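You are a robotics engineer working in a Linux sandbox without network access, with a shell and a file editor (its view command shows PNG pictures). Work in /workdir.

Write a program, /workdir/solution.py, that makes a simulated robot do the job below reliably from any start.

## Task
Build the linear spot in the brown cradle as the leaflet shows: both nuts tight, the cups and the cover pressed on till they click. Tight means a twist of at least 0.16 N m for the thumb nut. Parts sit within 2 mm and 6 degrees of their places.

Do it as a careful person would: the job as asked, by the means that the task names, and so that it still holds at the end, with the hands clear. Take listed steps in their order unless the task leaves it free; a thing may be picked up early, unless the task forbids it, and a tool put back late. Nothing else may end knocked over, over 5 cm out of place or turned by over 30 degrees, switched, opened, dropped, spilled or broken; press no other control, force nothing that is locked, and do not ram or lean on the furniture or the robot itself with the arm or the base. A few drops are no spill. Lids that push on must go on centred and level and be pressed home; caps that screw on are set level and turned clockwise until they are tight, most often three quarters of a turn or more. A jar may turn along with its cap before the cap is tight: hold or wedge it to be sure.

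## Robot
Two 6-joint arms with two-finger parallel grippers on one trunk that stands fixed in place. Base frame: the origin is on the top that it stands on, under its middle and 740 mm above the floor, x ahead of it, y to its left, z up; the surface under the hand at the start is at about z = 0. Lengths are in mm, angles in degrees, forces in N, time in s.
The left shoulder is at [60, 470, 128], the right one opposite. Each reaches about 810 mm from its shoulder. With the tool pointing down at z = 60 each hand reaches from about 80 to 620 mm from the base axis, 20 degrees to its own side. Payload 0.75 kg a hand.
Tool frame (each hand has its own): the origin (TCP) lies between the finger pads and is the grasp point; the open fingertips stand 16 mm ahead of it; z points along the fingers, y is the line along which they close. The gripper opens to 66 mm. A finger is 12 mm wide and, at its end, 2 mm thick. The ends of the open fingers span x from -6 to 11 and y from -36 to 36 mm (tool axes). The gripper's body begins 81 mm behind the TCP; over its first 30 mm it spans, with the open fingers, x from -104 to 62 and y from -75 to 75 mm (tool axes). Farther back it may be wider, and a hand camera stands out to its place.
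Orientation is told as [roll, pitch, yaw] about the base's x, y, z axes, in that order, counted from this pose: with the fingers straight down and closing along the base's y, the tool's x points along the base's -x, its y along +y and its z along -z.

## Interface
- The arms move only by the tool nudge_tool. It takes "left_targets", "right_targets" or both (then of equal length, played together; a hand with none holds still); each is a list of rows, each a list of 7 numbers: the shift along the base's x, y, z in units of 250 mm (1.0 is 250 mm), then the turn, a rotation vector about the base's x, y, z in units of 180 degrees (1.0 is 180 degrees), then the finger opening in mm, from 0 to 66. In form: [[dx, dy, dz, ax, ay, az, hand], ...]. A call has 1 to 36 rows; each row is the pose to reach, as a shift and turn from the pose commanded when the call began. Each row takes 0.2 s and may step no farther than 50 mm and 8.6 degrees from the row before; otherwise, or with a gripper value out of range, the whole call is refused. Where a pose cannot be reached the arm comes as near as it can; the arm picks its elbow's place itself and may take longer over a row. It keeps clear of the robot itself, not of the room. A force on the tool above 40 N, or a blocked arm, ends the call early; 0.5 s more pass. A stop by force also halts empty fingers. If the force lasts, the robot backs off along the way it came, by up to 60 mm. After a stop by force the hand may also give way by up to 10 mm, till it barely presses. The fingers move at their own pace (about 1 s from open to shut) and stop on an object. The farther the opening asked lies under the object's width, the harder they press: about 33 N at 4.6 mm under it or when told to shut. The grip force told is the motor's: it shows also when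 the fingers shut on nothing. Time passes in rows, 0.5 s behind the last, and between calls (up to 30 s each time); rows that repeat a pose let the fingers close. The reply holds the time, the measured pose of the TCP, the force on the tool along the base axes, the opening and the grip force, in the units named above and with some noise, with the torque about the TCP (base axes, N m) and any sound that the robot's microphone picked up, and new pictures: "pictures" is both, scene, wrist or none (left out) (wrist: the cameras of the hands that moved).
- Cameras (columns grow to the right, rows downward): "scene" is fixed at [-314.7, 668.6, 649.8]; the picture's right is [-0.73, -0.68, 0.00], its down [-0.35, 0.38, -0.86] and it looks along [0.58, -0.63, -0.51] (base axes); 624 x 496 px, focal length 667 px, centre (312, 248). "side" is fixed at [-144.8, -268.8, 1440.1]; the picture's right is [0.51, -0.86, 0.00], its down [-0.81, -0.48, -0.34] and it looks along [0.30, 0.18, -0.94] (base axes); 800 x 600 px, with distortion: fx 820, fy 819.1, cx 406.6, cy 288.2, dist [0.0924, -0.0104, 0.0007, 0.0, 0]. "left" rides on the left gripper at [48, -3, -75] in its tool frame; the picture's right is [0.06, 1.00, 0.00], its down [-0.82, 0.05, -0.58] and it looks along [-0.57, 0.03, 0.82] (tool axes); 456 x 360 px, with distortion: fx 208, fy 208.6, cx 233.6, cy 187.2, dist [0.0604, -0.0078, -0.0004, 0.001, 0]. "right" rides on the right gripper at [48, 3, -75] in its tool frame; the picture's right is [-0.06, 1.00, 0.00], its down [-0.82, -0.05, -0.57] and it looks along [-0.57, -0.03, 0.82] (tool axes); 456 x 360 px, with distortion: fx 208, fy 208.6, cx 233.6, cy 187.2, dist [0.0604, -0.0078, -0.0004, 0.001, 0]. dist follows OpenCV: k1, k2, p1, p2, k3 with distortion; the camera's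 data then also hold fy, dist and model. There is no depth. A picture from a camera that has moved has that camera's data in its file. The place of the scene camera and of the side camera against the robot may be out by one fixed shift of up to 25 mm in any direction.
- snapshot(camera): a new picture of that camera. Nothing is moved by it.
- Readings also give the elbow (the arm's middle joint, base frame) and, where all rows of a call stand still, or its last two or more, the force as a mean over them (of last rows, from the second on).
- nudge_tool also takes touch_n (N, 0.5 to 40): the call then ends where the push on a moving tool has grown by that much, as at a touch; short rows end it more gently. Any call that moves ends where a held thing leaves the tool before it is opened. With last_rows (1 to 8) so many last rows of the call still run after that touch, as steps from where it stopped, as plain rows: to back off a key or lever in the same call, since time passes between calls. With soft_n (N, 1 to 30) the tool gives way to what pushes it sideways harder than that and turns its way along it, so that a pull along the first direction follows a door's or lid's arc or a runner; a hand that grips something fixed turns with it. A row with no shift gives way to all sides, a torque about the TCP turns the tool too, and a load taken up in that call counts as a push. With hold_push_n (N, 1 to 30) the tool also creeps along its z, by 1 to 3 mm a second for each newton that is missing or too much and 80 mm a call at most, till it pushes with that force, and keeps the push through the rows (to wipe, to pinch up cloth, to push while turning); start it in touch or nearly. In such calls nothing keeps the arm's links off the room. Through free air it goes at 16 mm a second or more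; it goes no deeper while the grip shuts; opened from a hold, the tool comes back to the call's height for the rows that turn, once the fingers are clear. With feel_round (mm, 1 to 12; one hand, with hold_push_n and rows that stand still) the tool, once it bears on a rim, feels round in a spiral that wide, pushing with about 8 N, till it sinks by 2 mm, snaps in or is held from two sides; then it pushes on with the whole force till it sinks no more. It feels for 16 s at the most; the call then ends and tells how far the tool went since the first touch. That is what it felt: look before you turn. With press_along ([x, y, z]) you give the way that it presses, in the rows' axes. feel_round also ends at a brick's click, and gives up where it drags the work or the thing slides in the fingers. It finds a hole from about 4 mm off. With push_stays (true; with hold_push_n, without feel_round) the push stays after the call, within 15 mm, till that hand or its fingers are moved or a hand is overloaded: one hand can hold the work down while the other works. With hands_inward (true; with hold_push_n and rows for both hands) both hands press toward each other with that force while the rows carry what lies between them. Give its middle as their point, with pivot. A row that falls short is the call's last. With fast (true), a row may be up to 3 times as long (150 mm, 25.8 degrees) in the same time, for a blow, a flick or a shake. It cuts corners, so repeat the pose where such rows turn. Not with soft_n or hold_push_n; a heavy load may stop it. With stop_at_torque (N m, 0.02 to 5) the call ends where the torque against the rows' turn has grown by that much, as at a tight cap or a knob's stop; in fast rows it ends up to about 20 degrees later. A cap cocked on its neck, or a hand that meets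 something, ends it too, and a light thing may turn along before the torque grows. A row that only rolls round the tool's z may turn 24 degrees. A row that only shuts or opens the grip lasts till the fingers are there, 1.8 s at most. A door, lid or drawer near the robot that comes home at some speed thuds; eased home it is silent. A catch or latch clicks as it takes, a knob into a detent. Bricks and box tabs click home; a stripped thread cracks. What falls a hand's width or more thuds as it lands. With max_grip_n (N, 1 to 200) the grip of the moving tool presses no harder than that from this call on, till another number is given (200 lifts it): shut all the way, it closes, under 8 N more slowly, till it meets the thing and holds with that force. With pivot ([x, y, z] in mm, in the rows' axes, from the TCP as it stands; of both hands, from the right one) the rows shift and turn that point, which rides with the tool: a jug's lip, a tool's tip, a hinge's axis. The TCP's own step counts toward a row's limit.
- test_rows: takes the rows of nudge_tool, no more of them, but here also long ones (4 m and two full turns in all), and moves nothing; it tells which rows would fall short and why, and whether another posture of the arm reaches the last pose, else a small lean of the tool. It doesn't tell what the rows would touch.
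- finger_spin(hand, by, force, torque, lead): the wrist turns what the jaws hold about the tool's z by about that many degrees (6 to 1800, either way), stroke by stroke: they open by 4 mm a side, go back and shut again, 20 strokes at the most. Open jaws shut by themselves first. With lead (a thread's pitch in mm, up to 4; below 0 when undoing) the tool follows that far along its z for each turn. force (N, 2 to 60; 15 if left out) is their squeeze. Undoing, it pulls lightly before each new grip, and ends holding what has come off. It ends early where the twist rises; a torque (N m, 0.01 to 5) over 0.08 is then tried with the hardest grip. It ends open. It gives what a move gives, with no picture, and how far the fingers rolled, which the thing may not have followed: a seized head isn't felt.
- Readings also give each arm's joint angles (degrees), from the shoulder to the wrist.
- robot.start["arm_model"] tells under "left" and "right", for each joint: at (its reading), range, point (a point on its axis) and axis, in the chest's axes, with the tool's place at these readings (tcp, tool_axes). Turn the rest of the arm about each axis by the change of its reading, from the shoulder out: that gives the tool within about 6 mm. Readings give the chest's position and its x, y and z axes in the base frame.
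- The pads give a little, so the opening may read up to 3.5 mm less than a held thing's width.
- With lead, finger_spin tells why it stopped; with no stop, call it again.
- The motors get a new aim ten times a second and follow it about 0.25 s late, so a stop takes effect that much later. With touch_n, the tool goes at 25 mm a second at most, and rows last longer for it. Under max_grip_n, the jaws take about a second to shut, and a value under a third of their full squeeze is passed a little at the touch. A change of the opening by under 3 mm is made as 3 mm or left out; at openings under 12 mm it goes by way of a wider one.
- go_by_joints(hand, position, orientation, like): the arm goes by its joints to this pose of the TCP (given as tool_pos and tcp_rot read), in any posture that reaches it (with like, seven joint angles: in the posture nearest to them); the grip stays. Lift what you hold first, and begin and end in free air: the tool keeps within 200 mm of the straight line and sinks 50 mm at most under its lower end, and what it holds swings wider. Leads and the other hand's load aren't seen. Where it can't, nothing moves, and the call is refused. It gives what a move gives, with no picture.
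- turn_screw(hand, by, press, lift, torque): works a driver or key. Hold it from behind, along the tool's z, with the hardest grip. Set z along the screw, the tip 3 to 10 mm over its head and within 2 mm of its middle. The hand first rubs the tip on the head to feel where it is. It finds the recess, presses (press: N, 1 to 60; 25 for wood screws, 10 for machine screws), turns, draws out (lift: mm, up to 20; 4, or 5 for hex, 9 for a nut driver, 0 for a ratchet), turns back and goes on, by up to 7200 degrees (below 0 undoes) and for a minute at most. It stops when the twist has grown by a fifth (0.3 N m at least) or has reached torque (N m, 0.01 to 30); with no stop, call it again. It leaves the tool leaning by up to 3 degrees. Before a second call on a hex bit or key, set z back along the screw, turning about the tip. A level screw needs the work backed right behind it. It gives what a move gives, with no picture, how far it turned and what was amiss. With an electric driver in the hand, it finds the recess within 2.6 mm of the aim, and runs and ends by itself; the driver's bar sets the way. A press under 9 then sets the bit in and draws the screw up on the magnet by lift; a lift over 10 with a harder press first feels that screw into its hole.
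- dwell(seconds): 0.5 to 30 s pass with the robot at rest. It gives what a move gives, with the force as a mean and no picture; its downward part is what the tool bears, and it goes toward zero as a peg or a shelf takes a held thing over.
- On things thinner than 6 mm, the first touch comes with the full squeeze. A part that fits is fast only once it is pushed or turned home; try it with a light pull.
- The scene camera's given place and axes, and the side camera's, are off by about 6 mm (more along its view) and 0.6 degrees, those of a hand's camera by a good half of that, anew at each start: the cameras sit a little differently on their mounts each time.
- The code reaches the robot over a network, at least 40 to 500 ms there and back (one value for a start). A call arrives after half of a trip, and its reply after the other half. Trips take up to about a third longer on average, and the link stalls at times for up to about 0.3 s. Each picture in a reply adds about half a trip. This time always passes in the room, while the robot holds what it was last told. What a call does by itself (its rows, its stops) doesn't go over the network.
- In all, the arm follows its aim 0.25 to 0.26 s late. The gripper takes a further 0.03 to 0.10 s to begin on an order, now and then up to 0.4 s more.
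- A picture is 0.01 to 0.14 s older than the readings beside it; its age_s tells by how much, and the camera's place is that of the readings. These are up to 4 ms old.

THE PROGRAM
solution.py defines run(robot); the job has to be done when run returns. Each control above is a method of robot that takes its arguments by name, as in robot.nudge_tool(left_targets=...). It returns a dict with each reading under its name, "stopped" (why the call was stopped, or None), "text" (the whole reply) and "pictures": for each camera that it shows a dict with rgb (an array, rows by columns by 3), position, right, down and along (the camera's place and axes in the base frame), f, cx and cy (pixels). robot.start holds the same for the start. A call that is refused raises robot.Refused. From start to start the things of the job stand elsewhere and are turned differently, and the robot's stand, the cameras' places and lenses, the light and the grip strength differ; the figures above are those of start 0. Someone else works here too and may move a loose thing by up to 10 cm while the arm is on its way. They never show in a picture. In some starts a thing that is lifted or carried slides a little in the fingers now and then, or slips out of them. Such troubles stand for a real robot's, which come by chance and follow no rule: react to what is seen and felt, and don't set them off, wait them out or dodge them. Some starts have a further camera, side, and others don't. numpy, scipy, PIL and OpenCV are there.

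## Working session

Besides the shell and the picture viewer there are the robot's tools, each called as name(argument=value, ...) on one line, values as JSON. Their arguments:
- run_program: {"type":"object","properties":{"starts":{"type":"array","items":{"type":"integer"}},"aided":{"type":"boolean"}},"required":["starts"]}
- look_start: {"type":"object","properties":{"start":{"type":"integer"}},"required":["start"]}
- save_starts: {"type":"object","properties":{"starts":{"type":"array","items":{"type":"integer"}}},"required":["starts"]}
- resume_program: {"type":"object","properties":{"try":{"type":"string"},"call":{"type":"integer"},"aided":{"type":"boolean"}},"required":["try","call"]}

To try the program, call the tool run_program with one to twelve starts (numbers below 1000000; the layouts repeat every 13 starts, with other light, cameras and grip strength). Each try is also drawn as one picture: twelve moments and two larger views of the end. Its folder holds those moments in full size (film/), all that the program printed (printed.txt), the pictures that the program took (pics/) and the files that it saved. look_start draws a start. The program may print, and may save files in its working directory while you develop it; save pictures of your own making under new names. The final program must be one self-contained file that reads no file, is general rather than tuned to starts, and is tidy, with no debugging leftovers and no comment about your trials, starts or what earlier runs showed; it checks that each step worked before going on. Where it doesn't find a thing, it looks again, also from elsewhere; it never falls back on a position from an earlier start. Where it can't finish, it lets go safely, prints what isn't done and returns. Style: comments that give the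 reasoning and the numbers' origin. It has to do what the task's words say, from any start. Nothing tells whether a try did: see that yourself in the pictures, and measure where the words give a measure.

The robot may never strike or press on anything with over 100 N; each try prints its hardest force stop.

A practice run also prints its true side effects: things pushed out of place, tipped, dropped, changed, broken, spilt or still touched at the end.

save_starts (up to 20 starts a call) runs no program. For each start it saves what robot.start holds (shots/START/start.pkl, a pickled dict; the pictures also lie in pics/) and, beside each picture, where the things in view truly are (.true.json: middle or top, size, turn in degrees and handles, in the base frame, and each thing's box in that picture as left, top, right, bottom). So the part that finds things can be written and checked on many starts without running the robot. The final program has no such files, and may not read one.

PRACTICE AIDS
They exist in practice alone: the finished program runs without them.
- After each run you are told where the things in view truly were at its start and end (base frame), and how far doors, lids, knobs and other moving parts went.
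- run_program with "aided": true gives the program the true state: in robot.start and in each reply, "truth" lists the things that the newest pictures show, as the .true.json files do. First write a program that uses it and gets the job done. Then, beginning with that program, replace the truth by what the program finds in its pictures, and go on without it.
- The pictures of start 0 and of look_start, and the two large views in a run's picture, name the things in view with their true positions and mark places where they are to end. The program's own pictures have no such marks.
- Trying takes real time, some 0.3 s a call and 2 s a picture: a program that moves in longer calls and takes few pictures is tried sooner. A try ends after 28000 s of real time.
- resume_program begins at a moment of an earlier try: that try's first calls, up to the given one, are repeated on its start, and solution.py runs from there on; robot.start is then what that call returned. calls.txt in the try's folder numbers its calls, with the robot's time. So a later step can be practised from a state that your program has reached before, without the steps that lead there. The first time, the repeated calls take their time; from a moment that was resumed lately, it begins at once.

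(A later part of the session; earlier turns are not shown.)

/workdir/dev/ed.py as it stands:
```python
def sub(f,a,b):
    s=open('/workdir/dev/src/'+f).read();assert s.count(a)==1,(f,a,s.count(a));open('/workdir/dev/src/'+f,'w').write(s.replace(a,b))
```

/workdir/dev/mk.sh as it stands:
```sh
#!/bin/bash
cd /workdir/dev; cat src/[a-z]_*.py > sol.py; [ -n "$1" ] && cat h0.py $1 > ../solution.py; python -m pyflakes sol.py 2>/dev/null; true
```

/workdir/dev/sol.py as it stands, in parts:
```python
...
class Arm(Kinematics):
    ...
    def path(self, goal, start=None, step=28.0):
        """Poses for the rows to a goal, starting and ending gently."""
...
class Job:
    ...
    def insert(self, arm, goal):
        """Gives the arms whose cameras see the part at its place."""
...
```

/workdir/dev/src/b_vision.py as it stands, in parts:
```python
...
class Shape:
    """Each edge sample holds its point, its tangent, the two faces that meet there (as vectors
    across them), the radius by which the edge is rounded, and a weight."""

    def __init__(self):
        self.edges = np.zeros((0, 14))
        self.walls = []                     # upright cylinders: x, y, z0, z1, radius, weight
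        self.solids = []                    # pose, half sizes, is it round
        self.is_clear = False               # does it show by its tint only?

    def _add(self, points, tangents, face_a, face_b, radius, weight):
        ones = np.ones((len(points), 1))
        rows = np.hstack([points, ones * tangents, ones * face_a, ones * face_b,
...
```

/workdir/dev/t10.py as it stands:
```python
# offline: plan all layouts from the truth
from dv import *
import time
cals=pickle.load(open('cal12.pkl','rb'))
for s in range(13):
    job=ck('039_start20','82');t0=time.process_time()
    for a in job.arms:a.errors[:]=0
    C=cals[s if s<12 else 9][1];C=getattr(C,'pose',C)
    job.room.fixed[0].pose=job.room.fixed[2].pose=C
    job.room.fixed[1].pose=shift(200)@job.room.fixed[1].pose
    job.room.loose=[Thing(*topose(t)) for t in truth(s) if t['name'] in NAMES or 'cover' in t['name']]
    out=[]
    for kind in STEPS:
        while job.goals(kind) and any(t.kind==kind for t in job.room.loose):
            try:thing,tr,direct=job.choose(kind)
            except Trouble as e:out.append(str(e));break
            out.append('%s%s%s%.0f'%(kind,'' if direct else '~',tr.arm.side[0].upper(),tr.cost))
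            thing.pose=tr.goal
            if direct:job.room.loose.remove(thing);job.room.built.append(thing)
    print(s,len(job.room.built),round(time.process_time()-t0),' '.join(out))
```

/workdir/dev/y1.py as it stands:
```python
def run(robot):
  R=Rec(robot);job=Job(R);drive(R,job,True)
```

```bash
cd /workdir/dev; cat > /tmp/e.py <<'EOF'
import sys,re; sys.path.insert(0,'/workdir/dev')
from ed import sub
sub('b_vision.py','''        self.is_clear = False               # does it show by its tint only?
''','')
sub('b_vision.py','''the radius by which the edge is rounded, and a weight."""
''','''the radius by which the edge is rounded, and a weight."""
    is_clear = False                        # does it show by its tint only?
''')
EOF
python /tmp/e.py; ./mk.sh y1.py; python t10.py 2>&1 | cut -c1-260
```

```text
0 16 8 sinkL1 barL7 stripL5 carrierL2 nutL3 nut~L3 nutR3 lensL4 lensR4 lensR4 lensL7 cupR0 cupR0 cupR0 cupR1 clipR0 clip~R0 clipL0
1 16 8 sinkL0 barL6 stripL4 carrierL2 nutL3 nut~L3 nutR3 lensL4 lensR5 lensR8 cupL0 cupR1 cupR2 cupR2 cupR3 clipR1 clip~R0 clipL0
2 16 7 sinkL4 barL9 stripL5 carrierR1 nutR3 nutL5 lensR4 lensR4 lensR4 lensR6 cupR0 cupR0 cupR0 cupR1 clipR3 clip~R0 clipL0
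3 16 4 sinkL1 barL6 stripL4 carrierL1 nutL3 nutR4 lensL4 lensR6 lensR7 lensR7 cupR1 cupR1 cupR2 cupR4 clipR3 clipL4
4 16 7 sinkL3 barL8 stripL7 carrierL4 nutR4 nutL5 lensR4 lensR4 cupR0 cupR0 cupR0 cupR1 cupL1 clipR6 clip~R0 clipL0 coverR0
5 16 8 sinkL3 barL9 stripL7 carrierL4 nutR3 nut~R5 nutL5 lensR4 lensR4 lensR4 lensL6 lensR7 cupR0 cupR1 cupR1 clipR0 clip~R0 clipL0
6 16 4 sinkL3 barL9 stripL7 carrierL3 nutR3 nutL5 lensR4 lensR4 lensR4 cupR0 cupR0 cupR0 cupR1 cupR1 clipR2 clipL10
7 16 7 sinkL0 barL6 stripL2 carrierL1 nutR4 nutL5 lensL4 lensL4 lensL5 lensR5 lensR6 cupL0 cupR1 cupL2 clipR0 clip~R0 clipL0
8 16 9 sinkL0 barL6 stripL4 carrierL1 nutL3 nutR4 lensL4 lensL5 lensR6 lensR12 cupL0 cupR1 cupR2 cupR2 clipR0 clip~R0 clipL0
9 16 6 sinkL5 barL6 stripL5 carrierL1 nutL3 nutR4 lensR6 lensR7 lensR7 lensL9 cupL0 cupR1 cupR1 cupR2 clipR0 clip~L4 clipL0
10 16 4 sinkL0 barL6 stripL2 carrierL2 nutL3 nutR4 lensR5 lensL6 lensR7 lensR9 cupL0 cupR1 cupR1 cupL2 clipL0 clipR2
11 16 8 sinkL2 barL7 stripL5 carrierL2 nutL3 nut~L4 nutR3 lensR4 lensR4 lensR6 cupL0 cupR0 cupR0 cupR0 cupR1 clipR3 clip~R3 clipL0
12 16 11 sinkL10 barL6 stripL4 carrierL1 nutL3 nutR4 lensL4 lensL4 lensL5 cupR1 cupL1 cupR1 cupR2 cupL3 clipR0 clip~R0 clipL0
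```

run_program(starts=[39,40,41,42,43,44,45,46,47,48,49,51])

```text
start 39: the program ran to its end; ended at 3164 s after 1273 calls; force stops 0; side effects: none; picture: runs/044_start39/film.png
truly, at the start (base frame, mm): heat sink middle [77.0, 219.0, 27.0], turned 77.0 degrees; copper bar middle [220.0, 327.0, 2.0], turned -98.0 degrees; led strip middle [362.0, 295.0, 15.0], turned -90.0 degrees; lens carrier middle [450.0, 237.0, 4.0], turned 155.0 degrees; spring clip middle [563.0, -363.0, 8.0], turned 99.0 degrees; spring clip middle [292.0, -386.0, 8.0], turned -79.0 degrees; cell lens middle [113.0, -3.0, 8.0], turned -161.0 degrees; cell lens middle [256.0, -12.0, 8.0], turned -151.0 degrees; cell lens middle [462.0, 24.0, 8.0], turned -163.0 degrees; thumb nut middle [268.0, 160.0, 7.0], turned 98.0 degrees; thumb nut middle [434.0, 72.0, 7.0], turned 114.0 degrees; glare cup middle [491.0, -43.0, 10.0], turned -69.0 degrees; glare cup middle [385.0, -164.0, 10.0], turned -94.0 degrees; glare cup middle [219.0, -342.0, 10.0], turned 174.0 degrees; glare cup middle [325.0, -279.0, 10.0], turned 169.0 degrees; glare cup middle [265.0, -178.0, 10.0], turned -26.0 degrees
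truly, at the end (base frame, mm): heat sink middle [330.0, -10.0, 37.0], turned 90.0 degrees; copper bar middle [331.0, -10.0, 42.0], turned -90.0 degrees; led strip middle [331.0, -10.0, 45.0], turned -90.0 degrees; lens carrier middle [330.0, -10.0, 50.0], turned 90.0 degrees; spring clip middle [330.0, 131.0, 33.0], turned 90.0 degrees; spring clip middle [331.0, -150.0, 33.0], turned -90.0 degrees; cell lens middle [329.0, 22.0, 55.0], turned -130.0 degrees; cell lens middle [329.0, -42.0, 55.0], turned 164.0 degrees; cell lens middle [330.0, 54.0, 55.0], turned -134.0 degrees; cell lens middle [329.0, -10.0, 55.0], turned 159.0 degrees; thumb nut middle [330.0, 88.0, 61.0], turned -34.0 degrees; glare cup middle [330.0, 54.0, 64.0], turned -53.0 degrees; glare cup middle [330.0, -74.0, 64.0], turned -108.0 degrees; glare cup middle [330.0, -10.0, 64.0], turned -89.0 degrees; glare cup middle [330.0, -42.0, 64.0], turned -83.0 degrees; glare cup middle [330.0, 22.0, 64.0], turned 23.0 degrees
built 19 troubles {'nut': 1} t 3163 real 3411

start 40: the program ran to its end; ended at 3539 s after 1304 calls; force stops 0; side effects: none; picture: runs/044_start40/film.png
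truly, at the start (base frame, mm): heat sink middle [288.0, 321.0, 27.0], turned -94.0 degrees; copper bar middle [361.0, 331.0, 16.0], turned -90.0 degrees; led strip middle [425.0, 351.0, 15.0], turned -84.0 degrees; lens carrier middle [607.0, 379.0, 4.0], turned -32.0 degrees; spring clip middle [425.0, -201.0, 8.0], turned -13.0 degrees; spring clip middle [320.0, -368.0, 8.0], turned 84.0 degrees; cell lens middle [233.0, 182.0, 8.0], turned 94.0 degrees; cell lens middle [146.0, 149.0, 8.0], turned -138.0 degrees; cell lens middle [283.0, -288.0, 8.0], turned 68.0 degrees; cell lens middle [214.0, -199.0, 8.0], turned -176.0 degrees; thumb nut middle [434.0, 199.0, 7.0], turned 26.0 degrees; thumb nut middle [526.0, 261.0, 7.0], turned -23.0 degrees; glare cup middle [180.0, -369.0, 10.0], turned -158.0 degrees; glare cup middle [284.0, -12.0, 10.0], turned 89.0 degrees; glare cup middle [272.0, -171.0, 10.0], turned -103.0 degrees; glare cup middle [521.0, -147.0, 10.0], turned -116.0 degrees
truly, at the end (base frame, mm): heat sink middle [380.0, 40.0, 37.0], turned -90.0 degrees; copper bar middle [380.0, 41.0, 42.0], turned -90.0 degrees; led strip middle [381.0, 41.0, 45.0], turned -90.0 degrees; lens carrier middle [379.0, 41.0, 50.0], turned -90.0 degrees; spring clip middle [380.0, 181.0, 33.0], turned 90.0 degrees; spring clip middle [380.0, -100.0, 33.0], turned -91.0 degrees; cell lens middle [379.0, 104.0, 55.0], turned -27.0 degrees; cell lens middle [380.0, 41.0, 55.0], turned -3.0 degrees; cell lens middle [380.0, 73.0, 55.0], turned -113.0 degrees; cell lens middle [379.0, 8.0, 55.0], turned 128.0 degrees; cell lens middle [379.0, -24.0, 55.0], turned 134.0 degrees; thumb nut middle [380.0, 138.0, 61.0], turned 69.0 degrees; thumb nut middle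 [380.0, -58.0, 61.0], turned -150.0 degrees; glare cup middle [379.0, -23.0, 64.0], turned 78.0 degrees; glare cup middle [380.0, 105.0, 64.0], turned 55.0 degrees; glare cup middle [379.0, 41.0, 64.0], turned -114.0 degrees
built 19 troubles {} t 3539 real 3563

start 41: the program ran to its end; ended at 2869 s after 1224 calls; force stops 0; side effects: none; picture: runs/044_start41/film.png
truly, at the start (base frame, mm): heat sink middle [194.0, 326.0, 27.0], turned 81.0 degrees; copper bar middle [355.0, 270.0, 16.0], turned -86.0 degrees; led strip middle [529.0, 175.0, 1.0], turned -92.0 degrees; lens carrier middle [258.0, 0.0, 4.0], turned -65.0 degrees; spring clip middle [378.0, -574.0, 8.0], turned -58.0 degrees; spring clip middle [634.0, -286.0, 8.0], turned -109.0 degrees; cell lens middle [239.0, -336.0, 8.0], turned 153.0 degrees; cell lens middle [468.0, -94.0, 8.0], turned 17.0 degrees; cell lens middle [384.0, -417.0, 8.0], turned 13.0 degrees; thumb nut middle [109.0, 21.0, 7.0], turned -9.0 degrees; thumb nut middle [362.0, -231.0, 7.0], turned -157.0 degrees; glare cup middle [321.0, -492.0, 10.0], turned 60.0 degrees; glare cup middle [224.0, -151.0, 10.0], turned -17.0 degrees; glare cup middle [349.0, -315.0, 10.0], turned 75.0 degrees; glare cup middle [244.0, -384.0, 10.0], turned 9.0 degrees; glare cup middle [490.0, -506.0, 10.0], turned -15.0 degrees
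truly, at the end (base frame, mm): heat sink middle [380.0, -60.0, 37.0], turned -90.0 degrees; copper bar middle [381.0, -61.0, 42.0], turned -90.0 degrees; led strip middle [380.0, -60.0, 45.0], turned -90.0 degrees; lens carrier middle [380.0, -59.0, 50.0], turned -90.0 degrees; spring clip middle [381.0, 81.0, 33.0], turned 90.0 degrees; spring clip middle [380.0, -200.0, 33.0], turned -90.0 degrees; cell lens middle [380.0, -59.0, 55.0], turned -60.0 degrees; cell lens middle [380.0, -27.0, 55.0], turned -113.0 degrees; thumb nut middle [380.0, 38.0, 61.0], turned -108.0 degrees; thumb nut middle [380.0, -158.0, 61.0], turned -82.0 degrees; glare cup middle [381.0, 5.0, 64.0], turned 103.0 degrees; glare cup middle [380.0, -59.0, 64.0], turned 26.0 degrees; glare cup middle [380.0, -91.0, 64.0], turned 126.0 degrees; glare cup middle [381.0, -27.0, 64.0], turned 114.0 degrees; glare cup middle [380.0, -123.0, 64.0], turned 18.0 degrees; spot cover middle [380.0, -60.0, 56.0], turned -90.0 degrees
built 19 troubles {'strip': 2} t 2869 real 3022

start 42: the program ran to its end; ended at 2922 s after 1212 calls; force stops 0; side effects: none; picture: runs/044_start42/film.png
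truly, at the start (base frame, mm): heat sink middle [218.0, 367.0, 27.0], turned -95.0 degrees; copper bar middle [357.0, 332.0, 16.0], turned -86.0 degrees; led strip middle [412.0, 345.0, 15.0], turned -90.0 degrees; lens carrier middle [462.0, 312.0, 4.0], turned 90.0 degrees; spring clip middle [429.0, -149.0, 8.0], turned 57.0 degrees; spring clip middle [189.0, -88.0, 8.0], turned -75.0 degrees; cell lens middle [344.0, -167.0, 8.0], turned 20.0 degrees; cell lens middle [287.0, 178.0, 8.0], turned -98.0 degrees; cell lens middle [364.0, -313.0, 8.0], turned 115.0 degrees; cell lens middle [440.0, -15.0, 8.0], turned 75.0 degrees; cell lens middle [383.0, -507.0, 8.0], turned 85.0 degrees; thumb nut middle [250.0, -2.0, 7.0], turned -138.0 degrees; thumb nut middle [135.0, 50.0, 7.0], turned -103.0 degrees; glare cup middle [209.0, -345.0, 10.0], turned 40.0 degrees; glare cup middle [288.0, -431.0, 10.0], turned 121.0 degrees; glare cup middle [443.0, -427.0, 10.0], turned 26.0 degrees
truly, at the end (base frame, mm): heat sink middle [380.0, 40.0, 37.0], turned -90.0 degrees; copper bar middle [381.0, 40.0, 42.0], turned -90.0 degrees; led strip middle [381.0, 40.0, 45.0], turned -90.0 degrees; lens carrier middle [381.0, 40.0, 50.0], turned 90.0 degrees; spring clip middle [381.0, -100.0, 33.0], turned -90.0 degrees; spring clip middle [381.0, 181.0, 33.0], turned 90.0 degrees; cell lens middle [381.0, 40.0, 55.0], turned 79.0 degrees; cell lens middle [381.0, 103.0, 55.0], turned 135.0 degrees; cell lens middle [381.0, 72.0, 55.0], turned -154.0 degrees; cell lens middle [381.0, 8.0, 55.0], turned 134.0 degrees; cell lens middle [381.0, -24.0, 55.0], turned -116.0 degrees; thumb nut middle [380.0, -58.0, 61.0], turned -89.0 degrees; thumb nut middle [381.0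, 138.0, 61.0], turned -45.0 degrees; glare cup middle [381.0, -24.0, 64.0], turned 114.0 degrees; glare cup middle [381.0, 8.0, 64.0], turned 138.0 degrees; glare cup middle [381.0, 40.0, 64.0], turned 138.0 degrees
built 19 troubles {'lens': 1, 'cup': 1} t 2922 real 3106

start 43: the program ran to its end; ended at 2627 s after 1142 calls; force stops 0; side effects: ls clip2 is still touched; picture: runs/044_start43/film.png
truly, at the start (base frame, mm): heat sink middle [226.0, 335.0, 27.0], turned -105.0 degrees; copper bar middle [321.0, 235.0, 16.0], turned -90.0 degrees; led strip middle [401.0, 264.0, 15.0], turned -91.0 degrees; lens carrier middle [500.0, 313.0, 4.0], turned -102.0 degrees; spring clip middle [253.0, -377.0, 8.0], turned -1.0 degrees; spring clip middle [464.0, -104.0, 8.0], turned 70.0 degrees; cell lens middle [302.0, -10.0, 8.0], turned 168.0 degrees; cell lens middle [198.0, -172.0, 8.0], turned 90.0 degrees; cell lens middle [437.0, -248.0, 8.0], turned 100.0 degrees; cell lens middle [232.0, -558.0, 8.0], turned -134.0 degrees; thumb nut middle [421.0, 97.0, 7.0], turned -96.0 degrees; thumb nut middle [173.0, 66.0, 7.0], turned 63.0 degrees; glare cup middle [248.0, -15.0, 10.0], turned 3.0 degrees; glare cup middle [308.0, -152.0, 10.0], turned 172.0 degrees; glare cup middle [324.0, -280.0, 10.0], turned -151.0 degrees; glare cup middle [462.0, -448.0, 10.0], turned -99.0 degrees
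truly, at the end (base frame, mm): heat sink middle [380.0, -60.0, 37.0], turned -90.0 degrees; copper bar middle [381.0, -60.0, 42.0], turned -90.0 degrees; led strip middle [379.0, -60.0, 45.0], turned -90.0 degrees; lens carrier middle [379.0, -60.0, 50.0], turned -90.0 degrees; spring clip middle [379.0, -201.0, 33.0], turned -91.0 degrees; spring clip middle [461.0, -115.0, 8.0], turned 70.0 degrees; cell lens middle [380.0, 4.0, 55.0], turned 117.0 degrees; cell lens middle [380.0, -28.0, 55.0], turned 28.0 degrees; cell lens middle [379.0, -60.0, 55.0], turned -115.0 degrees; thumb nut middle [380.0, 38.0, 61.0], turned -66.0 degrees; thumb nut middle [379.0, -158.0, 61.0], turned 41.0 degrees; glare cup middle [379.0, 4.0, 64.0], turned -42.0 degrees; glare cup middle [379.0, -92.0, 64.0], turned -126.0 degrees; glare cup middle [379.0, -124.0, 64.0], turned -55.0 degrees; glare cup middle [379.0, -28.0, 64.0], turned -65.0 degrees; glare cup middle [379.0, -60.0, 64.0], turned 27.0 degrees
built 17 troubles {'bar': 1, 'clip': 4} t 2627 real 2777

start 44: the program ran to its end; ended at 2926 s after 1281 calls; force stops 0; side effects: none; picture: runs/044_start44/film.png
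truly, at the start (base frame, mm): heat sink middle [162.0, 276.0, 27.0], turned 46.0 degrees; copper bar middle [326.0, 271.0, 16.0], turned -100.0 degrees; led strip middle [412.0, 245.0, 15.0], turned -90.0 degrees; lens carrier middle [517.0, 329.0, 4.0], turned 54.0 degrees; spring clip middle [308.0, -382.0, 8.0], turned 87.0 degrees; spring clip middle [455.0, -307.0, 8.0], turned 124.0 degrees; cell lens middle [435.0, 85.0, 8.0], turned 49.0 degrees; cell lens middle [507.0, -40.0, 8.0], turned -160.0 degrees; cell lens middle [324.0, -452.0, 8.0], turned 79.0 degrees; thumb nut middle [314.0, -196.0, 7.0], turned -1.0 degrees; thumb nut middle [449.0, -79.0, 7.0], turned -86.0 degrees; glare cup middle [280.0, -145.0, 10.0], turned -150.0 degrees; glare cup middle [516.0, -110.0, 10.0], turned 127.0 degrees; glare cup middle [197.0, -412.0, 10.0], turned -90.0 degrees; glare cup middle [236.0, -273.0, 10.0], turned 84.0 degrees; glare cup middle [366.0, -564.0, 10.0], turned 91.0 degrees
truly, at the end (base frame, mm): heat sink middle [380.0, -60.0, 37.0], turned 90.0 degrees; copper bar middle [379.0, -60.0, 42.0], turned -90.0 degrees; led strip middle [380.0, -59.0, 45.0], turned -90.0 degrees; lens carrier middle [381.0, -60.0, 50.0], turned -90.0 degrees; spring clip middle [381.0, 81.0, 33.0], turned 90.0 degrees; spring clip middle [380.0, -200.0, 33.0], turned -91.0 degrees; thumb nut middle [380.0, -158.0, 61.0], turned 56.0 degrees; thumb nut middle [381.0, 38.0, 61.0], turned 8.0 degrees; glare cup middle [381.0, -60.0, 64.0], turned -81.0 degrees; glare cup middle [381.0, -28.0, 64.0], turned -167.0 degrees; glare cup middle [381.0, -124.0, 64.0], turned -60.0 degrees; glare cup middle [381.0, -92.0, 64.0], turned -163.0 degrees; glare cup middle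 [381.0, 4.0, 64.0], turned -113.0 degrees; spot cover middle [380.0, -60.0, 55.0], turned -90.0 degrees; label feeder middle [333.0, 860.0, 35.0], turned -90.0 degrees
built 19 troubles {'nut': 1} t 2926 real 3030

start 45: the program ran to its end; ended at 3126 s after 1251 calls; force stops 0; side effects: none; picture: runs/044_start45/film.png
truly, at the start (base frame, mm): heat sink middle [185.0, 286.0, 27.0], turned 28.0 degrees; copper bar middle [361.0, 266.0, 16.0], turned -90.0 degrees; led strip middle [412.0, 245.0, 15.0], turned -90.0 degrees; lens carrier middle [562.0, 217.0, 4.0], turned 175.0 degrees; spring clip middle [335.0, -291.0, 8.0], turned -10.0 degrees; spring clip middle [458.0, 30.0, 8.0], turned -165.0 degrees; cell lens middle [303.0, -48.0, 8.0], turned -82.0 degrees; cell lens middle [420.0, -507.0, 8.0], turned 16.0 degrees; cell lens middle [156.0, -266.0, 8.0], turned 22.0 degrees; thumb nut middle [234.0, -28.0, 7.0], turned -129.0 degrees; thumb nut middle [121.0, 60.0, 7.0], turned -126.0 degrees; glare cup middle [500.0, -91.0, 10.0], turned 76.0 degrees; glare cup middle [444.0, -192.0, 10.0], turned -118.0 degrees; glare cup middle [496.0, -262.0, 10.0], turned 5.0 degrees; glare cup middle [255.0, -177.0, 10.0], turned -66.0 degrees; glare cup middle [108.0, -140.0, 10.0], turned -11.0 degrees
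truly, at the end (base frame, mm): heat sink middle [380.0, -60.0, 37.0], turned -90.0 degrees; copper bar middle [380.0, -61.0, 42.0], turned -90.0 degrees; led strip middle [381.0, -61.0, 45.0], turned -90.0 degrees; lens carrier middle [380.0, -60.0, 50.0], turned 90.0 degrees; spring clip middle [380.0, -200.0, 33.0], turned -90.0 degrees; spring clip middle [381.0, 81.0, 33.0], turned 90.0 degrees; cell lens middle [380.0, -29.0, 55.0], turned -43.0 degrees; cell lens middle [380.0, -61.0, 55.0], turned -177.0 degrees; thumb nut middle [380.0, -158.0, 61.0], turned -80.0 degrees; thumb nut middle [380.0, 38.0, 61.0], turned -172.0 degrees; glare cup middle [380.0, -28.0, 64.0], turned 113.0 degrees; glare cup middle [380.0, 4.0, 64.0], turned -42.0 degrees; glare cup middle [380.0, -92.0, 64.0], turned 53.0 degrees; glare cup middle [380.0, -124.0, 64.0], turned -19.0 degrees; glare cup middle [380.0, -60.0, 64.0], turned 50.0 degrees; spot cover middle [380.0, -60.0, 55.0], turned 90.0 degrees
built 19 troubles {'bar': 1, 'cup': 1} t 3126 real 3471

start 46: the program ran to its end; ended at 3066 s after 1237 calls; force stops 0; side effects: none; picture: runs/044_start46/film.png
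truly, at the start (base frame, mm): heat sink middle [243.0, 317.0, 27.0], turned 79.0 degrees; copper bar middle [335.0, 349.0, 16.0], turned -90.0 degrees; led strip middle [450.0, 363.0, 11.0], turned -76.0 degrees; lens carrier middle [544.0, 417.0, 4.0], turned 92.0 degrees; spring clip middle [211.0, -202.0, 8.0], turned 43.0 degrees; spring clip middle [286.0, -214.0, 8.0], turned -64.0 degrees; cell lens middle [279.0, 101.0, 8.0], turned 160.0 degrees; cell lens middle [214.0, -19.0, 8.0], turned 175.0 degrees; cell lens middle [303.0, -377.0, 8.0], turned 169.0 degrees; cell lens middle [141.0, -334.0, 8.0], turned -73.0 degrees; thumb nut middle [293.0, -74.0, 7.0], turned 117.0 degrees; thumb nut middle [225.0, -64.0, 7.0], turned -23.0 degrees; glare cup middle [141.0, 25.0, 10.0], turned 139.0 degrees; glare cup middle [500.0, -96.0, 10.0], turned 17.0 degrees; glare cup middle [512.0, 48.0, 10.0], turned -90.0 degrees; glare cup middle [285.0, -130.0, 10.0], turned -41.0 degrees
truly, at the end (base frame, mm): heat sink middle [380.0, 40.0, 37.0], turned 90.0 degrees; copper bar middle [381.0, 40.0, 42.0], turned -90.0 degrees; led strip middle [381.0, 40.0, 45.0], turned -90.0 degrees; lens carrier middle [381.0, 40.0, 50.0], turned 90.0 degrees; spring clip middle [381.0, 181.0, 33.0], turned 91.0 degrees; spring clip middle [381.0, -100.0, 33.0], turned -90.0 degrees; cell lens middle [381.0, 41.0, 55.0], turned -11.0 degrees; cell lens middle [381.0, 105.0, 55.0], turned 30.0 degrees; cell lens middle [381.0, 72.0, 55.0], turned 54.0 degrees; cell lens middle [381.0, -24.0, 55.0], turned 90.0 degrees; cell lens middle [381.0, 8.0, 55.0], turned -164.0 degrees; thumb nut middle [380.0, -58.0, 61.0], turned -116.0 degrees; thumb nut middle [380.0,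 138.0, 61.0], turned -24.0 degrees; glare cup middle [381.0, 72.0, 64.0], turned -165.0 degrees; glare cup middle [381.0, 40.0, 64.0], turned 100.0 degrees; glare cup middle [381.0, 104.0, 64.0], turned -130.0 degrees
built 19 troubles {'lens': 1} t 3066 real 3297

start 47: the program ran to its end; ended at 2905 s after 1229 calls; force stops 0; side effects: none; picture: runs/044_start47/film.png
truly, at the start (base frame, mm): heat sink middle [38.0, 233.0, 27.0], turned -46.0 degrees; copper bar middle [251.0, 312.0, 2.0], turned -82.0 degrees; led strip middle [360.0, 333.0, 15.0], turned -108.0 degrees; lens carrier middle [493.0, 248.0, 4.0], turned -105.0 degrees; spring clip middle [491.0, -274.0, 8.0], turned 6.0 degrees; spring clip middle [283.0, -412.0, 8.0], turned -142.0 degrees; cell lens middle [462.0, 98.0, 8.0], turned -86.0 degrees; cell lens middle [273.0, -118.0, 8.0], turned -15.0 degrees; cell lens middle [449.0, -5.0, 8.0], turned -54.0 degrees; cell lens middle [388.0, -147.0, 8.0], turned -165.0 degrees; thumb nut middle [223.0, 38.0, 7.0], turned 66.0 degrees; thumb nut middle [297.0, -3.0, 7.0], turned -151.0 degrees; glare cup middle [308.0, 147.0, 10.0], turned 158.0 degrees; glare cup middle [466.0, -117.0, 10.0], turned 166.0 degrees; glare cup middle [117.0, -293.0, 10.0], turned -164.0 degrees; glare cup middle [348.0, -375.0, 10.0], turned -158.0 degrees
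truly, at the end (base frame, mm): heat sink middle [380.0, 40.0, 37.0], turned -90.0 degrees; copper bar middle [381.0, 40.0, 42.0], turned -90.0 degrees; led strip middle [381.0, 40.0, 45.0], turned -90.0 degrees; lens carrier middle [381.0, 40.0, 50.0], turned -90.0 degrees; spring clip middle [381.0, 181.0, 33.0], turned 90.0 degrees; spring clip middle [380.0, -100.0, 33.0], turned -90.0 degrees; cell lens middle [381.0, 72.0, 55.0], turned 108.0 degrees; cell lens middle [381.0, 40.0, 55.0], turned -119.0 degrees; cell lens middle [381.0, 104.0, 55.0], turned -117.0 degrees; thumb nut middle [380.0, 138.0, 61.0], turned 86.0 degrees; thumb nut middle [380.0, -58.0, 61.0], turned -94.0 degrees; glare cup middle [381.0, 104.0, 64.0], turned 89.0 degrees; glare cup middle [381.0, 72.0, 64.0], turned -171.0 degrees; glare cup middle [381.0, -24.0, 64.0], turned 78.0 degrees; glare cup middle [381.0, 8.0, 64.0], turned -79.0 degrees; glare cup middle [381.0, 40.0, 64.0], turned 65.0 degrees
built 19 troubles {'sink': 1} t 2904 real 2993

start 48: the program ran to its end; ended at 2716 s after 1159 calls; force stops 0; side effects: ls clip2 is still touched; picture: runs/044_start48/film.png
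truly, at the start (base frame, mm): heat sink middle [224.0, 439.0, 27.0], turned -93.0 degrees; copper bar middle [318.0, 269.0, 16.0], turned -109.0 degrees; led strip middle [412.0, 345.0, 15.0], turned -90.0 degrees; lens carrier middle [505.0, 355.0, 4.0], turned 18.0 degrees; spring clip middle [258.0, -184.0, 8.0], turned -64.0 degrees; spring clip middle [86.0, -21.0, 8.0], turned 75.0 degrees; cell lens middle [434.0, 29.0, 8.0], turned 46.0 degrees; cell lens middle [338.0, -412.0, 8.0], turned -126.0 degrees; cell lens middle [238.0, -352.0, 8.0], turned -138.0 degrees; cell lens middle [336.0, -146.0, 8.0], turned -38.0 degrees; thumb nut middle [135.0, 130.0, 7.0], turned 124.0 degrees; thumb nut middle [182.0, 4.0, 7.0], turned 32.0 degrees; glare cup middle [165.0, -233.0, 10.0], turned 37.0 degrees; glare cup middle [212.0, 92.0, 10.0], turned -17.0 degrees; glare cup middle [524.0, -33.0, 10.0], turned -62.0 degrees; glare cup middle [466.0, -488.0, 10.0], turned -109.0 degrees
truly, at the end (base frame, mm): heat sink middle [380.0, 40.0, 37.0], turned 90.0 degrees; copper bar middle [380.0, 41.0, 42.0], turned -90.0 degrees; led strip middle [380.0, 41.0, 45.0], turned -90.0 degrees; lens carrier middle [380.0, 41.0, 50.0], turned -90.0 degrees; spring clip middle [380.0, -100.0, 33.0], turned -90.0 degrees; spring clip middle [83.0, -28.0, 8.0], turned 76.0 degrees; cell lens middle [380.0, 41.0, 55.0], turned -102.0 degrees; thumb nut middle [380.0, 138.0, 61.0], turned -146.0 degrees; thumb nut middle [380.0, -58.0, 61.0], turned 71.0 degrees; glare cup middle [380.0, 73.0, 64.0], turned 55.0 degrees; glare cup middle [380.0, 105.0, 64.0], turned -80.0 degrees; glare cup middle [380.0, 41.0, 64.0], turned -7.0 degrees; glare cup middle [380.0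, 9.0, 64.0], turned -6.0 degrees; glare cup middle [380.0, -23.0, 64.0], turned -30.0 degrees; spot cover middle [542.0, -280.0, 19.0], turned -103.0 degrees
built 17 troubles {'lens': 1, 'clip': 4} t 2716 real 2878

start 49: the program ran to its end; ended at 1931 s after 756 calls; force stops 0; side effects: ls lens1 is still touched; picture: runs/044_start49/film.png
truly, at the start (base frame, mm): heat sink middle [208.0, 177.0, 27.0], turned -78.0 degrees; copper bar middle [331.0, 357.0, 16.0], turned -80.0 degrees; led strip middle [451.0, 322.0, 11.0], turned -100.0 degrees; lens carrier middle [615.0, 313.0, 4.0], turned -16.0 degrees; spring clip middle [252.0, -395.0, 8.0], turned -10.0 degrees; spring clip middle [249.0, -29.0, 8.0], turned 105.0 degrees; cell lens middle [461.0, -20.0, 8.0], turned 61.0 degrees; cell lens middle [273.0, -143.0, 8.0], turned 5.0 degrees; cell lens middle [480.0, 68.0, 8.0], turned 62.0 degrees; cell lens middle [216.0, -264.0, 8.0], turned -65.0 degrees; thumb nut middle [296.0, -68.0, 7.0], turned -9.0 degrees; thumb nut middle [137.0, 10.0, 7.0], turned -54.0 degrees; glare cup middle [302.0, 52.0, 10.0], turned -47.0 degrees; glare cup middle [410.0, -205.0, 10.0], turned -37.0 degrees; glare cup middle [357.0, -404.0, 10.0], turned 98.0 degrees; glare cup middle [219.0, -119.0, 10.0], turned -9.0 degrees
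truly, at the end (base frame, mm): heat sink middle [380.0, 40.0, 37.0], turned -90.0 degrees; copper bar middle [380.0, 39.0, 42.0], turned -90.0 degrees; led strip middle [380.0, 39.0, 45.0], turned -90.0 degrees; lens carrier middle [380.0, 39.0, 50.0], turned -90.0 degrees; spring clip middle [252.0, -395.0, 8.0], turned -10.0 degrees; spring clip middle [249.0, -29.0, 8.0], turned 105.0 degrees; cell lens middle [463.0, -27.0, 37.0], turned 56.0 degrees; cell lens middle [379.0, -25.0, 55.0], turned -177.0 degrees; cell lens middle [380.0, 103.0, 55.0], turned 111.0 degrees; cell lens middle [380.0, 39.0, 55.0], turned -25.0 degrees; thumb nut middle [379.0, -58.0, 61.0], turned 53.0 degrees; thumb nut middle [380.0, 138.0, 61.0], turned -121.0 degrees; glare cup middle [302.0, 52.0, 10.0], turned -47.0 degrees; glare cup middle [410.0, -205.0, 10.0], turned -37.0 degrees; glare cup middle [357.0, -404.0, 10.0], turned 98.0 degrees; glare cup middle [219.0, -119.0, 10.0], turned -9.0 degrees
built 10 troubles {'lens': 4} t 1930 real 2117

start 51: the program ran to its end; ended at 2745 s after 1194 calls; force stops 0; side effects: none; picture: runs/044_start51/film.png
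truly, at the start (base frame, mm): heat sink middle [215.0, 444.0, 27.0], turned 71.0 degrees; copper bar middle [334.0, 358.0, 16.0], turned -95.0 degrees; led strip middle [407.0, 367.0, 15.0], turned -86.0 degrees; lens carrier middle [573.0, 397.0, 4.0], turned 178.0 degrees; spring clip middle [197.0, -359.0, 8.0], turned 12.0 degrees; spring clip middle [279.0, -480.0, 8.0], turned 129.0 degrees; cell lens middle [211.0, 188.0, 8.0], turned -48.0 degrees; cell lens middle [446.0, -41.0, 8.0], turned 111.0 degrees; cell lens middle [159.0, 96.0, 8.0], turned 125.0 degrees; cell lens middle [263.0, -2.0, 8.0], turned -92.0 degrees; thumb nut middle [326.0, -254.0, 7.0], turned 56.0 degrees; thumb nut middle [446.0, 141.0, 7.0], turned 119.0 degrees; glare cup middle [338.0, -310.0, 10.0], turned 16.0 degrees; glare cup middle [447.0, 44.0, 10.0], turned -126.0 degrees; glare cup middle [275.0, -85.0, 10.0], turned 83.0 degrees; glare cup middle [223.0, -216.0, 10.0], turned 118.0 degrees
truly, at the end (base frame, mm): heat sink middle [380.0, 40.0, 37.0], turned 90.0 degrees; copper bar middle [381.0, 40.0, 42.0], turned -90.0 degrees; led strip middle [381.0, 40.0, 45.0], turned -90.0 degrees; lens carrier middle [381.0, 40.0, 50.0], turned 90.0 degrees; spring clip middle [381.0, 181.0, 33.0], turned 90.0 degrees; spring clip middle [380.0, -100.0, 33.0], turned -89.0 degrees; cell lens middle [381.0, 104.0, 55.0], turned -172.0 degrees; cell lens middle [381.0, 8.0, 55.0], turned 166.0 degrees; cell lens middle [381.0, 72.0, 55.0], turned 157.0 degrees; cell lens middle [381.0, 40.0, 55.0], turned 81.0 degrees; thumb nut middle [380.0, -58.0, 61.0], turned 100.0 degrees; thumb nut middle [381.0, 138.0, 61.0], turned 0.0 degrees; glare cup middle [381.0, 8.0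, 64.0], turned 101.0 degrees; glare cup middle [381.0, 72.0, 64.0], turned 162.0 degrees; glare cup middle [381.0, 104.0, 64.0], turned 54.0 degrees; glare cup middle [381.0, -24.0, 64.0], turned 156.0 degrees
built 19 troubles {} t 2745 real 2951
```

```bash
cd /workdir/dev; for s in 39 40 41 42 43 44 45 46 47 48 49 51; do echo "== $s"; grep -h "^TROUBLE\|^STOP\|REFUSED\|^sol.Trouble\|  # " ../runs/044_start$s/out.txt | grep -v "'heard': 'snap'}" | cut -c1-200; done
```

```text
== 39
STOP 389 nut stopped in row 28 (left hand): the torque grew by the amount asked; the commanded pose is now the measured one
  # 389 {'stopped in row 28 (left hand)': 'the torque grew by the amount asked; the commanded pose is now the measured one'}
TROUBLE 419 the nut is not where it was
STOP 579 nut stopped in row 18 (right hand): the torque grew by the amount asked; the commanded pose is now the measured one
  # 579 {'stopped in row 18 (right hand)': 'the torque grew by the amount asked; the commanded pose is now the measured one'}
== 40
STOP 386 nut stopped in row 19 (left hand): the torque grew by the amount asked; the commanded pose is now the measured one
  # 386 {'stopped in row 19 (left hand)': 'the torque grew by the amount asked; the commanded pose is now the measured one'}
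STOP 520 nut stopped in row 12 (right hand): the held thing left the tool; the commanded pose is now the measured one
  # 520 {'stopped in row 12 (right hand)': 'the held thing left the tool; the commanded pose is now the measured one'}
STOP 593 nut stopped in row 25 (right hand): the torque grew by the amount asked; the commanded pose is now the measured one
  # 593 {'stopped in row 25 (right hand)': 'the torque grew by the amount asked; the commanded pose is now the measured one'}
== 41
TROUBLE 214 the fingers did not close on the strip
TROUBLE 236 the fingers did not close on the strip
STOP 414 nut stopped in row 7 (right hand): the torque grew by the amount asked; the commanded pose is now the measured one
  # 414 {'stopped in row 7 (right hand)': 'the torque grew by the amount asked; the commanded pose is now the measured one'}
STOP 561 nut stopped in row 25 (left hand): the torque grew by the amount asked; the commanded pose is now the measured one
  # 561 {'stopped in row 25 (left hand)': 'the torque grew by the amount asked; the commanded pose is now the measured one'}
== 42
STOP 381 nut stopped in row 18 (left hand): the torque grew by the amount asked; the commanded pose is now the measured one
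  # 381 {'stopped in row 18 (left hand)': 'the torque grew by the amount asked; the commanded pose is now the measured one'}
STOP 497 nut stopped in row 17 (right hand): the torque grew by the amount asked; the commanded pose is now the measured one
  # 497 {'stopped in row 17 (right hand)': 'the torque grew by the amount asked; the commanded pose is now the measured one'}
TROUBLE 683 the lens is not seated
TROUBLE 986 the cup is not where it was
== 43
STOP 168 bar stopped in row 7 (left hand): the held thing left the tool; the commanded pose is now the measured one
  # 168 {'stopped in row 7 (left hand)': 'the held thing left the tool; the commanded pose is now the measured one'}
TROUBLE 168 stopped in row 7 (left hand): the held thing left the tool; the commanded pose is now the measured one
STOP 423 nut stopped in row 15 (right hand): the torque grew by the amount asked; the commanded pose is now the measured one
  # 423 {'stopped in row 15 (right hand)': 'the torque grew by the amount asked; the commanded pose is now the measured one'}
STOP 548 nut stopped in row 20 (left hand): the torque grew by the amount asked; the commanded pose is now the measured one
  # 548 {'stopped in row 20 (left hand)': 'the torque grew by the amount asked; the commanded pose is now the measured one'}
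TROUBLE 1080 the fingers did not close on the clip
TROUBLE 1100 the fingers did not close on the clip
TROUBLE 1122 the fingers did not close on the clip
sol.Trouble: the fingers did not close on the clip
sol.Trouble: the fingers did not close on the clip
== 44
STOP 401 nut stopped in row 17 (right hand): the torque grew by the amount asked; the commanded pose is now the measured one
  # 401 {'stopped in row 17 (right hand)': 'the torque grew by the amount asked; the commanded pose is now the measured one'}
TROUBLE 458 the nut is not where it was
STOP 610 nut stopped in row 17 (left hand): the torque grew by the amount asked; the commanded pose is now the measured one
  # 610 {'stopped in row 17 (left hand)': 'the torque grew by the amount asked; the commanded pose is now the measured one'}
== 45
STOP 170 bar stopped in row 8 (left hand): the held thing left the tool; the commanded pose is now the measured one
  # 170 {'stopped in row 8 (left hand)': 'the held thing left the tool; the commanded pose is now the measured one'}
TROUBLE 170 stopped in row 8 (left hand): the held thing left the tool; the commanded pose is now the measured one
STOP 431 nut stopped in row 14 (right hand): the torque grew by the amount asked; the commanded pose is now the measured one
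  # 431 {'stopped in row 14 (right hand)': 'the torque grew by the amount asked; the commanded pose is now the measured one'}
STOP 565 nut stopped in row 18 (left hand): the torque grew by the amount asked; the commanded pose is now the measured one
  # 565 {'stopped in row 18 (left hand)': 'the torque grew by the amount asked; the commanded pose is now the measured one'}
TROUBLE 871 the cup is not where it was
== 46
STOP 389 nut stopped in row 8 (right hand): the torque grew by the amount asked; the commanded pose is now the measured one
  # 389 {'stopped in row 8 (right hand)': 'the torque grew by the amount asked; the commanded pose is now the measured one'}
STOP 507 nut stopped in row 19 (left hand): the torque grew by the amount asked; the commanded pose is now the measured one
  # 507 {'stopped in row 19 (left hand)': 'the torque grew by the amount asked; the commanded pose is now the measured one'}
TROUBLE 644 the lens is not where it was
== 47
STOP 114 sink stopped in row 4 (left hand): the held thing left the tool; the commanded pose is now the measured one
  # 114 {'stopped in row 4 (left hand)': 'the held thing left the tool; the commanded pose is now the measured one'}
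TROUBLE 114 stopped in row 4 (left hand): the held thing left the tool; the commanded pose is now the measured one
STOP 407 nut stopped in row 28 (left hand): the torque grew by the amount asked; the commanded pose is now the measured one
  # 407 {'stopped in row 28 (left hand)': 'the torque grew by the amount asked; the commanded pose is now the measured one'}
STOP 525 nut stopped in row 17 (right hand): the torque grew by the amount asked; the commanded pose is now the measured one
  # 525 {'stopped in row 17 (right hand)': 'the torque grew by the amount asked; the commanded pose is now the measured one'}
== 48
STOP 388 nut stopped in row 19 (left hand): the torque grew by the amount asked; the commanded pose is now the measured one
  # 388 {'stopped in row 19 (left hand)': 'the torque grew by the amount asked; the commanded pose is now the measured one'}
STOP 532 nut stopped in row 16 (right hand): the torque grew by the amount asked; the commanded pose is now the measured one
  # 532 {'stopped in row 16 (right hand)': 'the torque grew by the amount asked; the commanded pose is now the measured one'}
TROUBLE 675 no free way for the right arm
TROUBLE 1099 the fingers did not close on the clip
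TROUBLE 1119 the fingers did not close on the clip
TROUBLE 1138 the fingers did not close on the clip
sol.Trouble: the fingers did not close on the clip
sol.Trouble: the fingers did not close on the clip
== 49
STOP 371 nut stopped in row 28 (left hand): the torque grew by the amount asked; the commanded pose is now the measured one
  # 371 {'stopped in row 28 (left hand)': 'the torque grew by the amount asked; the commanded pose is now the measured one'}
STOP 483 nut stopped in row 10 (right hand): the torque grew by the amount asked; the commanded pose is now the measured one
  # 483 {'stopped in row 10 (right hand)': 'the torque grew by the amount asked; the commanded pose is now the measured one'}
TROUBLE 659 no free way for the right arm
TROUBLE 693 no free way for the right arm
TROUBLE 724 no free way for the right arm
sol.Trouble: no free way for the right arm
sol.Trouble: no free way for the right arm
== 51
STOP 375 nut stopped in row 28 (left hand): the torque grew by the amount asked; the commanded pose is now the measured one
  # 375 {'stopped in row 28 (left hand)': 'the torque grew by the amount asked; the commanded pose is now the measured one'}
STOP 492 nut stopped in row 8 (right hand): the torque grew by the amount asked; the commanded pose is now the measured one
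  # 492 {'stopped in row 8 (right hand)': 'the torque grew by the amount asked; the commanded pose is now the measured one'}
```

```bash
cd /workdir/dev; cat > seg.sh <<'EOF'
#!/bin/bash
# seg.sh run fromCheckpoint nlines
grep -v "aligned\|stops so far\|   real \|settled" /workdir/runs/$1/out.txt | sed -n "/^CHECKPOINT $2 /,\$p" | grep -v CHECKP | head -${3:-40} | cut -c1-170
EOF
chmod +x seg.sh; for s in 43 48 49 41 42; do echo $s $(grep "^CHECKP" ../runs/044_start$s/out.txt | awk '{print $2}' | tr '\n' ' '); done; echo == 43; grep -v "aligned\|stops so far\|   real \|settled\|CHECKP" ../runs/044_start43/out.txt | sed -n '/^CLIP/,/Traceback/p' | cut -c1-170 | head -60
```

```text
43 98 150 171 239 285 335 451 575 612 649 680 714 747 802 858 911 964 1030 1068 1082 1102 1124
48 98 150 199 249 298 416 559 592 629 660 690 723 760 813 865 928 988 1045 1088 1101 1121 1140
49 98 137 182 226 279 398 509 540 577 612 644 678 710 740
41 98 151 197 216 238 287 337 442 585 619 650 679 713 750 805 862 920 975 1029 1068 1096 1137 end
42 98 151 194 244 292 407 520 557 591 622 685 717 754 814 870 928 983 988 1049 1086 1125 end
== 43
CLIP 1030 2367 right True 2.1 [ 237.76 -377.85    0.56] [ 376.89 -187.57   25.  ] tilt 3 9.0
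  refit clip [-0.04 -0.02 -0.21 -0.01 -0.05  0.52] 0.98 54
  refit clip [ 0.13  0.01 -0.08  0.01 -0.14 -0.06] 0.98 58
  at grasp [-0.06  0.37  0.96  0.38  0.99 -0.1 ]
  in hand [ 0.12  0.14 -0.05 -0.11 -0.24  0.11] 0.95 39 21.3
  in hand [ 0.07 -0.1   0.02  0.17 -0.44  0.44] 0.95 39 21.3
  in hand [ 0.1   0.23 -0.22 -0.38  0.61  0.03] 0.86 39 21.3
  measured [ 0.53 -0.32 -0.24  0.12  0.21  0.05] 0.94 off [1.72 1.16 4.31 0.16 0.02 0.26]
  measured [ 0.    0.39 -0.06 -0.04  0.01  0.03] 0.94 off [-1.27  1.14  5.13  0.09  0.73  0.03]
  lowered to 34.5 1059 [ 0.82 -0.33 -5.21 -1.02 -0.34 -0.02] [0.3, -1.2, -0.8]
  lowered to 25.0 1063 [ 0.59 -0.3  -0.38 -1.56 -0.76 -0.05] [0.0, -0.6, -0.4]
  seat clip 1068 [ 0.44  0.2  -0.37  0.2  -0.87 -0.54] 0.97 48
  sink at [  0.8    0.91 179.95]
CLIP 1068 2450 right False 2.6 [ 457.62 -117.13    0.15] [145.   0.   0.] tilt 5 9.0
  refit clip [-0.08  0.11 -0.26  0.05 -0.16 -0.23] 1.0 44
  refit clip [ 0.17 -0.27 -0.09  0.1   0.05  0.4 ] 0.94 52
  at grasp [-0.1  -0.16  0.39  0.34 -0.1   0.01]
TROUBLE 1080 the fingers did not close on the clip
  found [(0.95, array([ 456.39, -120.32,   -0.  ]))] near [ 457.81 -117.1    -0.  ]
CLIP 1088 2497 right False 3.1 [ 456.39 -120.32   -0.  ] [145.   0.   0.] tilt 5 9.0
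  refit clip [ 0.18  0.4  -0.02  0.12 -0.    0.16] 0.99 44
  refit clip [-0.    0.08 -0.15  0.04  0.02 -0.05] 0.94 52
  at grasp [-0.06 -0.18  0.22 -0.2  -0.56  0.03]
TROUBLE 1100 the fingers did not close on the clip
  found [(0.99, array([ 455.5 , -122.99,    0.2 ]))] near [ 456.   -119.99   -0.  ]
CLIP 1109 2547 right False 3.1 [ 455.5  -122.99    0.2 ] [145.   0.   0.] tilt 3 9.0
  refit clip [-0.04  0.33 -0.15 -0.02  0.   -0.27] 1.0 31
  refit clip [ 0.11 -0.05 -0.09 -0.04 -0.07 -0.5 ] 0.98 43
  at grasp [ 0.04 -0.09 -0.12  0.18  0.41 -0.02]
TROUBLE 1122 the fingers did not close on the clip
  found [(0.97, array([ 454.41, -125.75,    0.21]))] near [ 455.26 -122.83   -0.  ]
CLIP 1130 2597 right False 3.8 [ 454.41 -125.75    0.21] [145.   0.   0.] tilt 3 9.0
  refit clip [-0.14  0.13 -0.07  0.07  0.   -0.09] 0.99 36
  refit clip [ 0.08  0.05 -0.03  0.04 -0.08  0.28] 0.99 52
  at grasp [-0.05 -0.35  0.84 -0.16 -0.32 -0.04]
Traceback (most recent call last):
```

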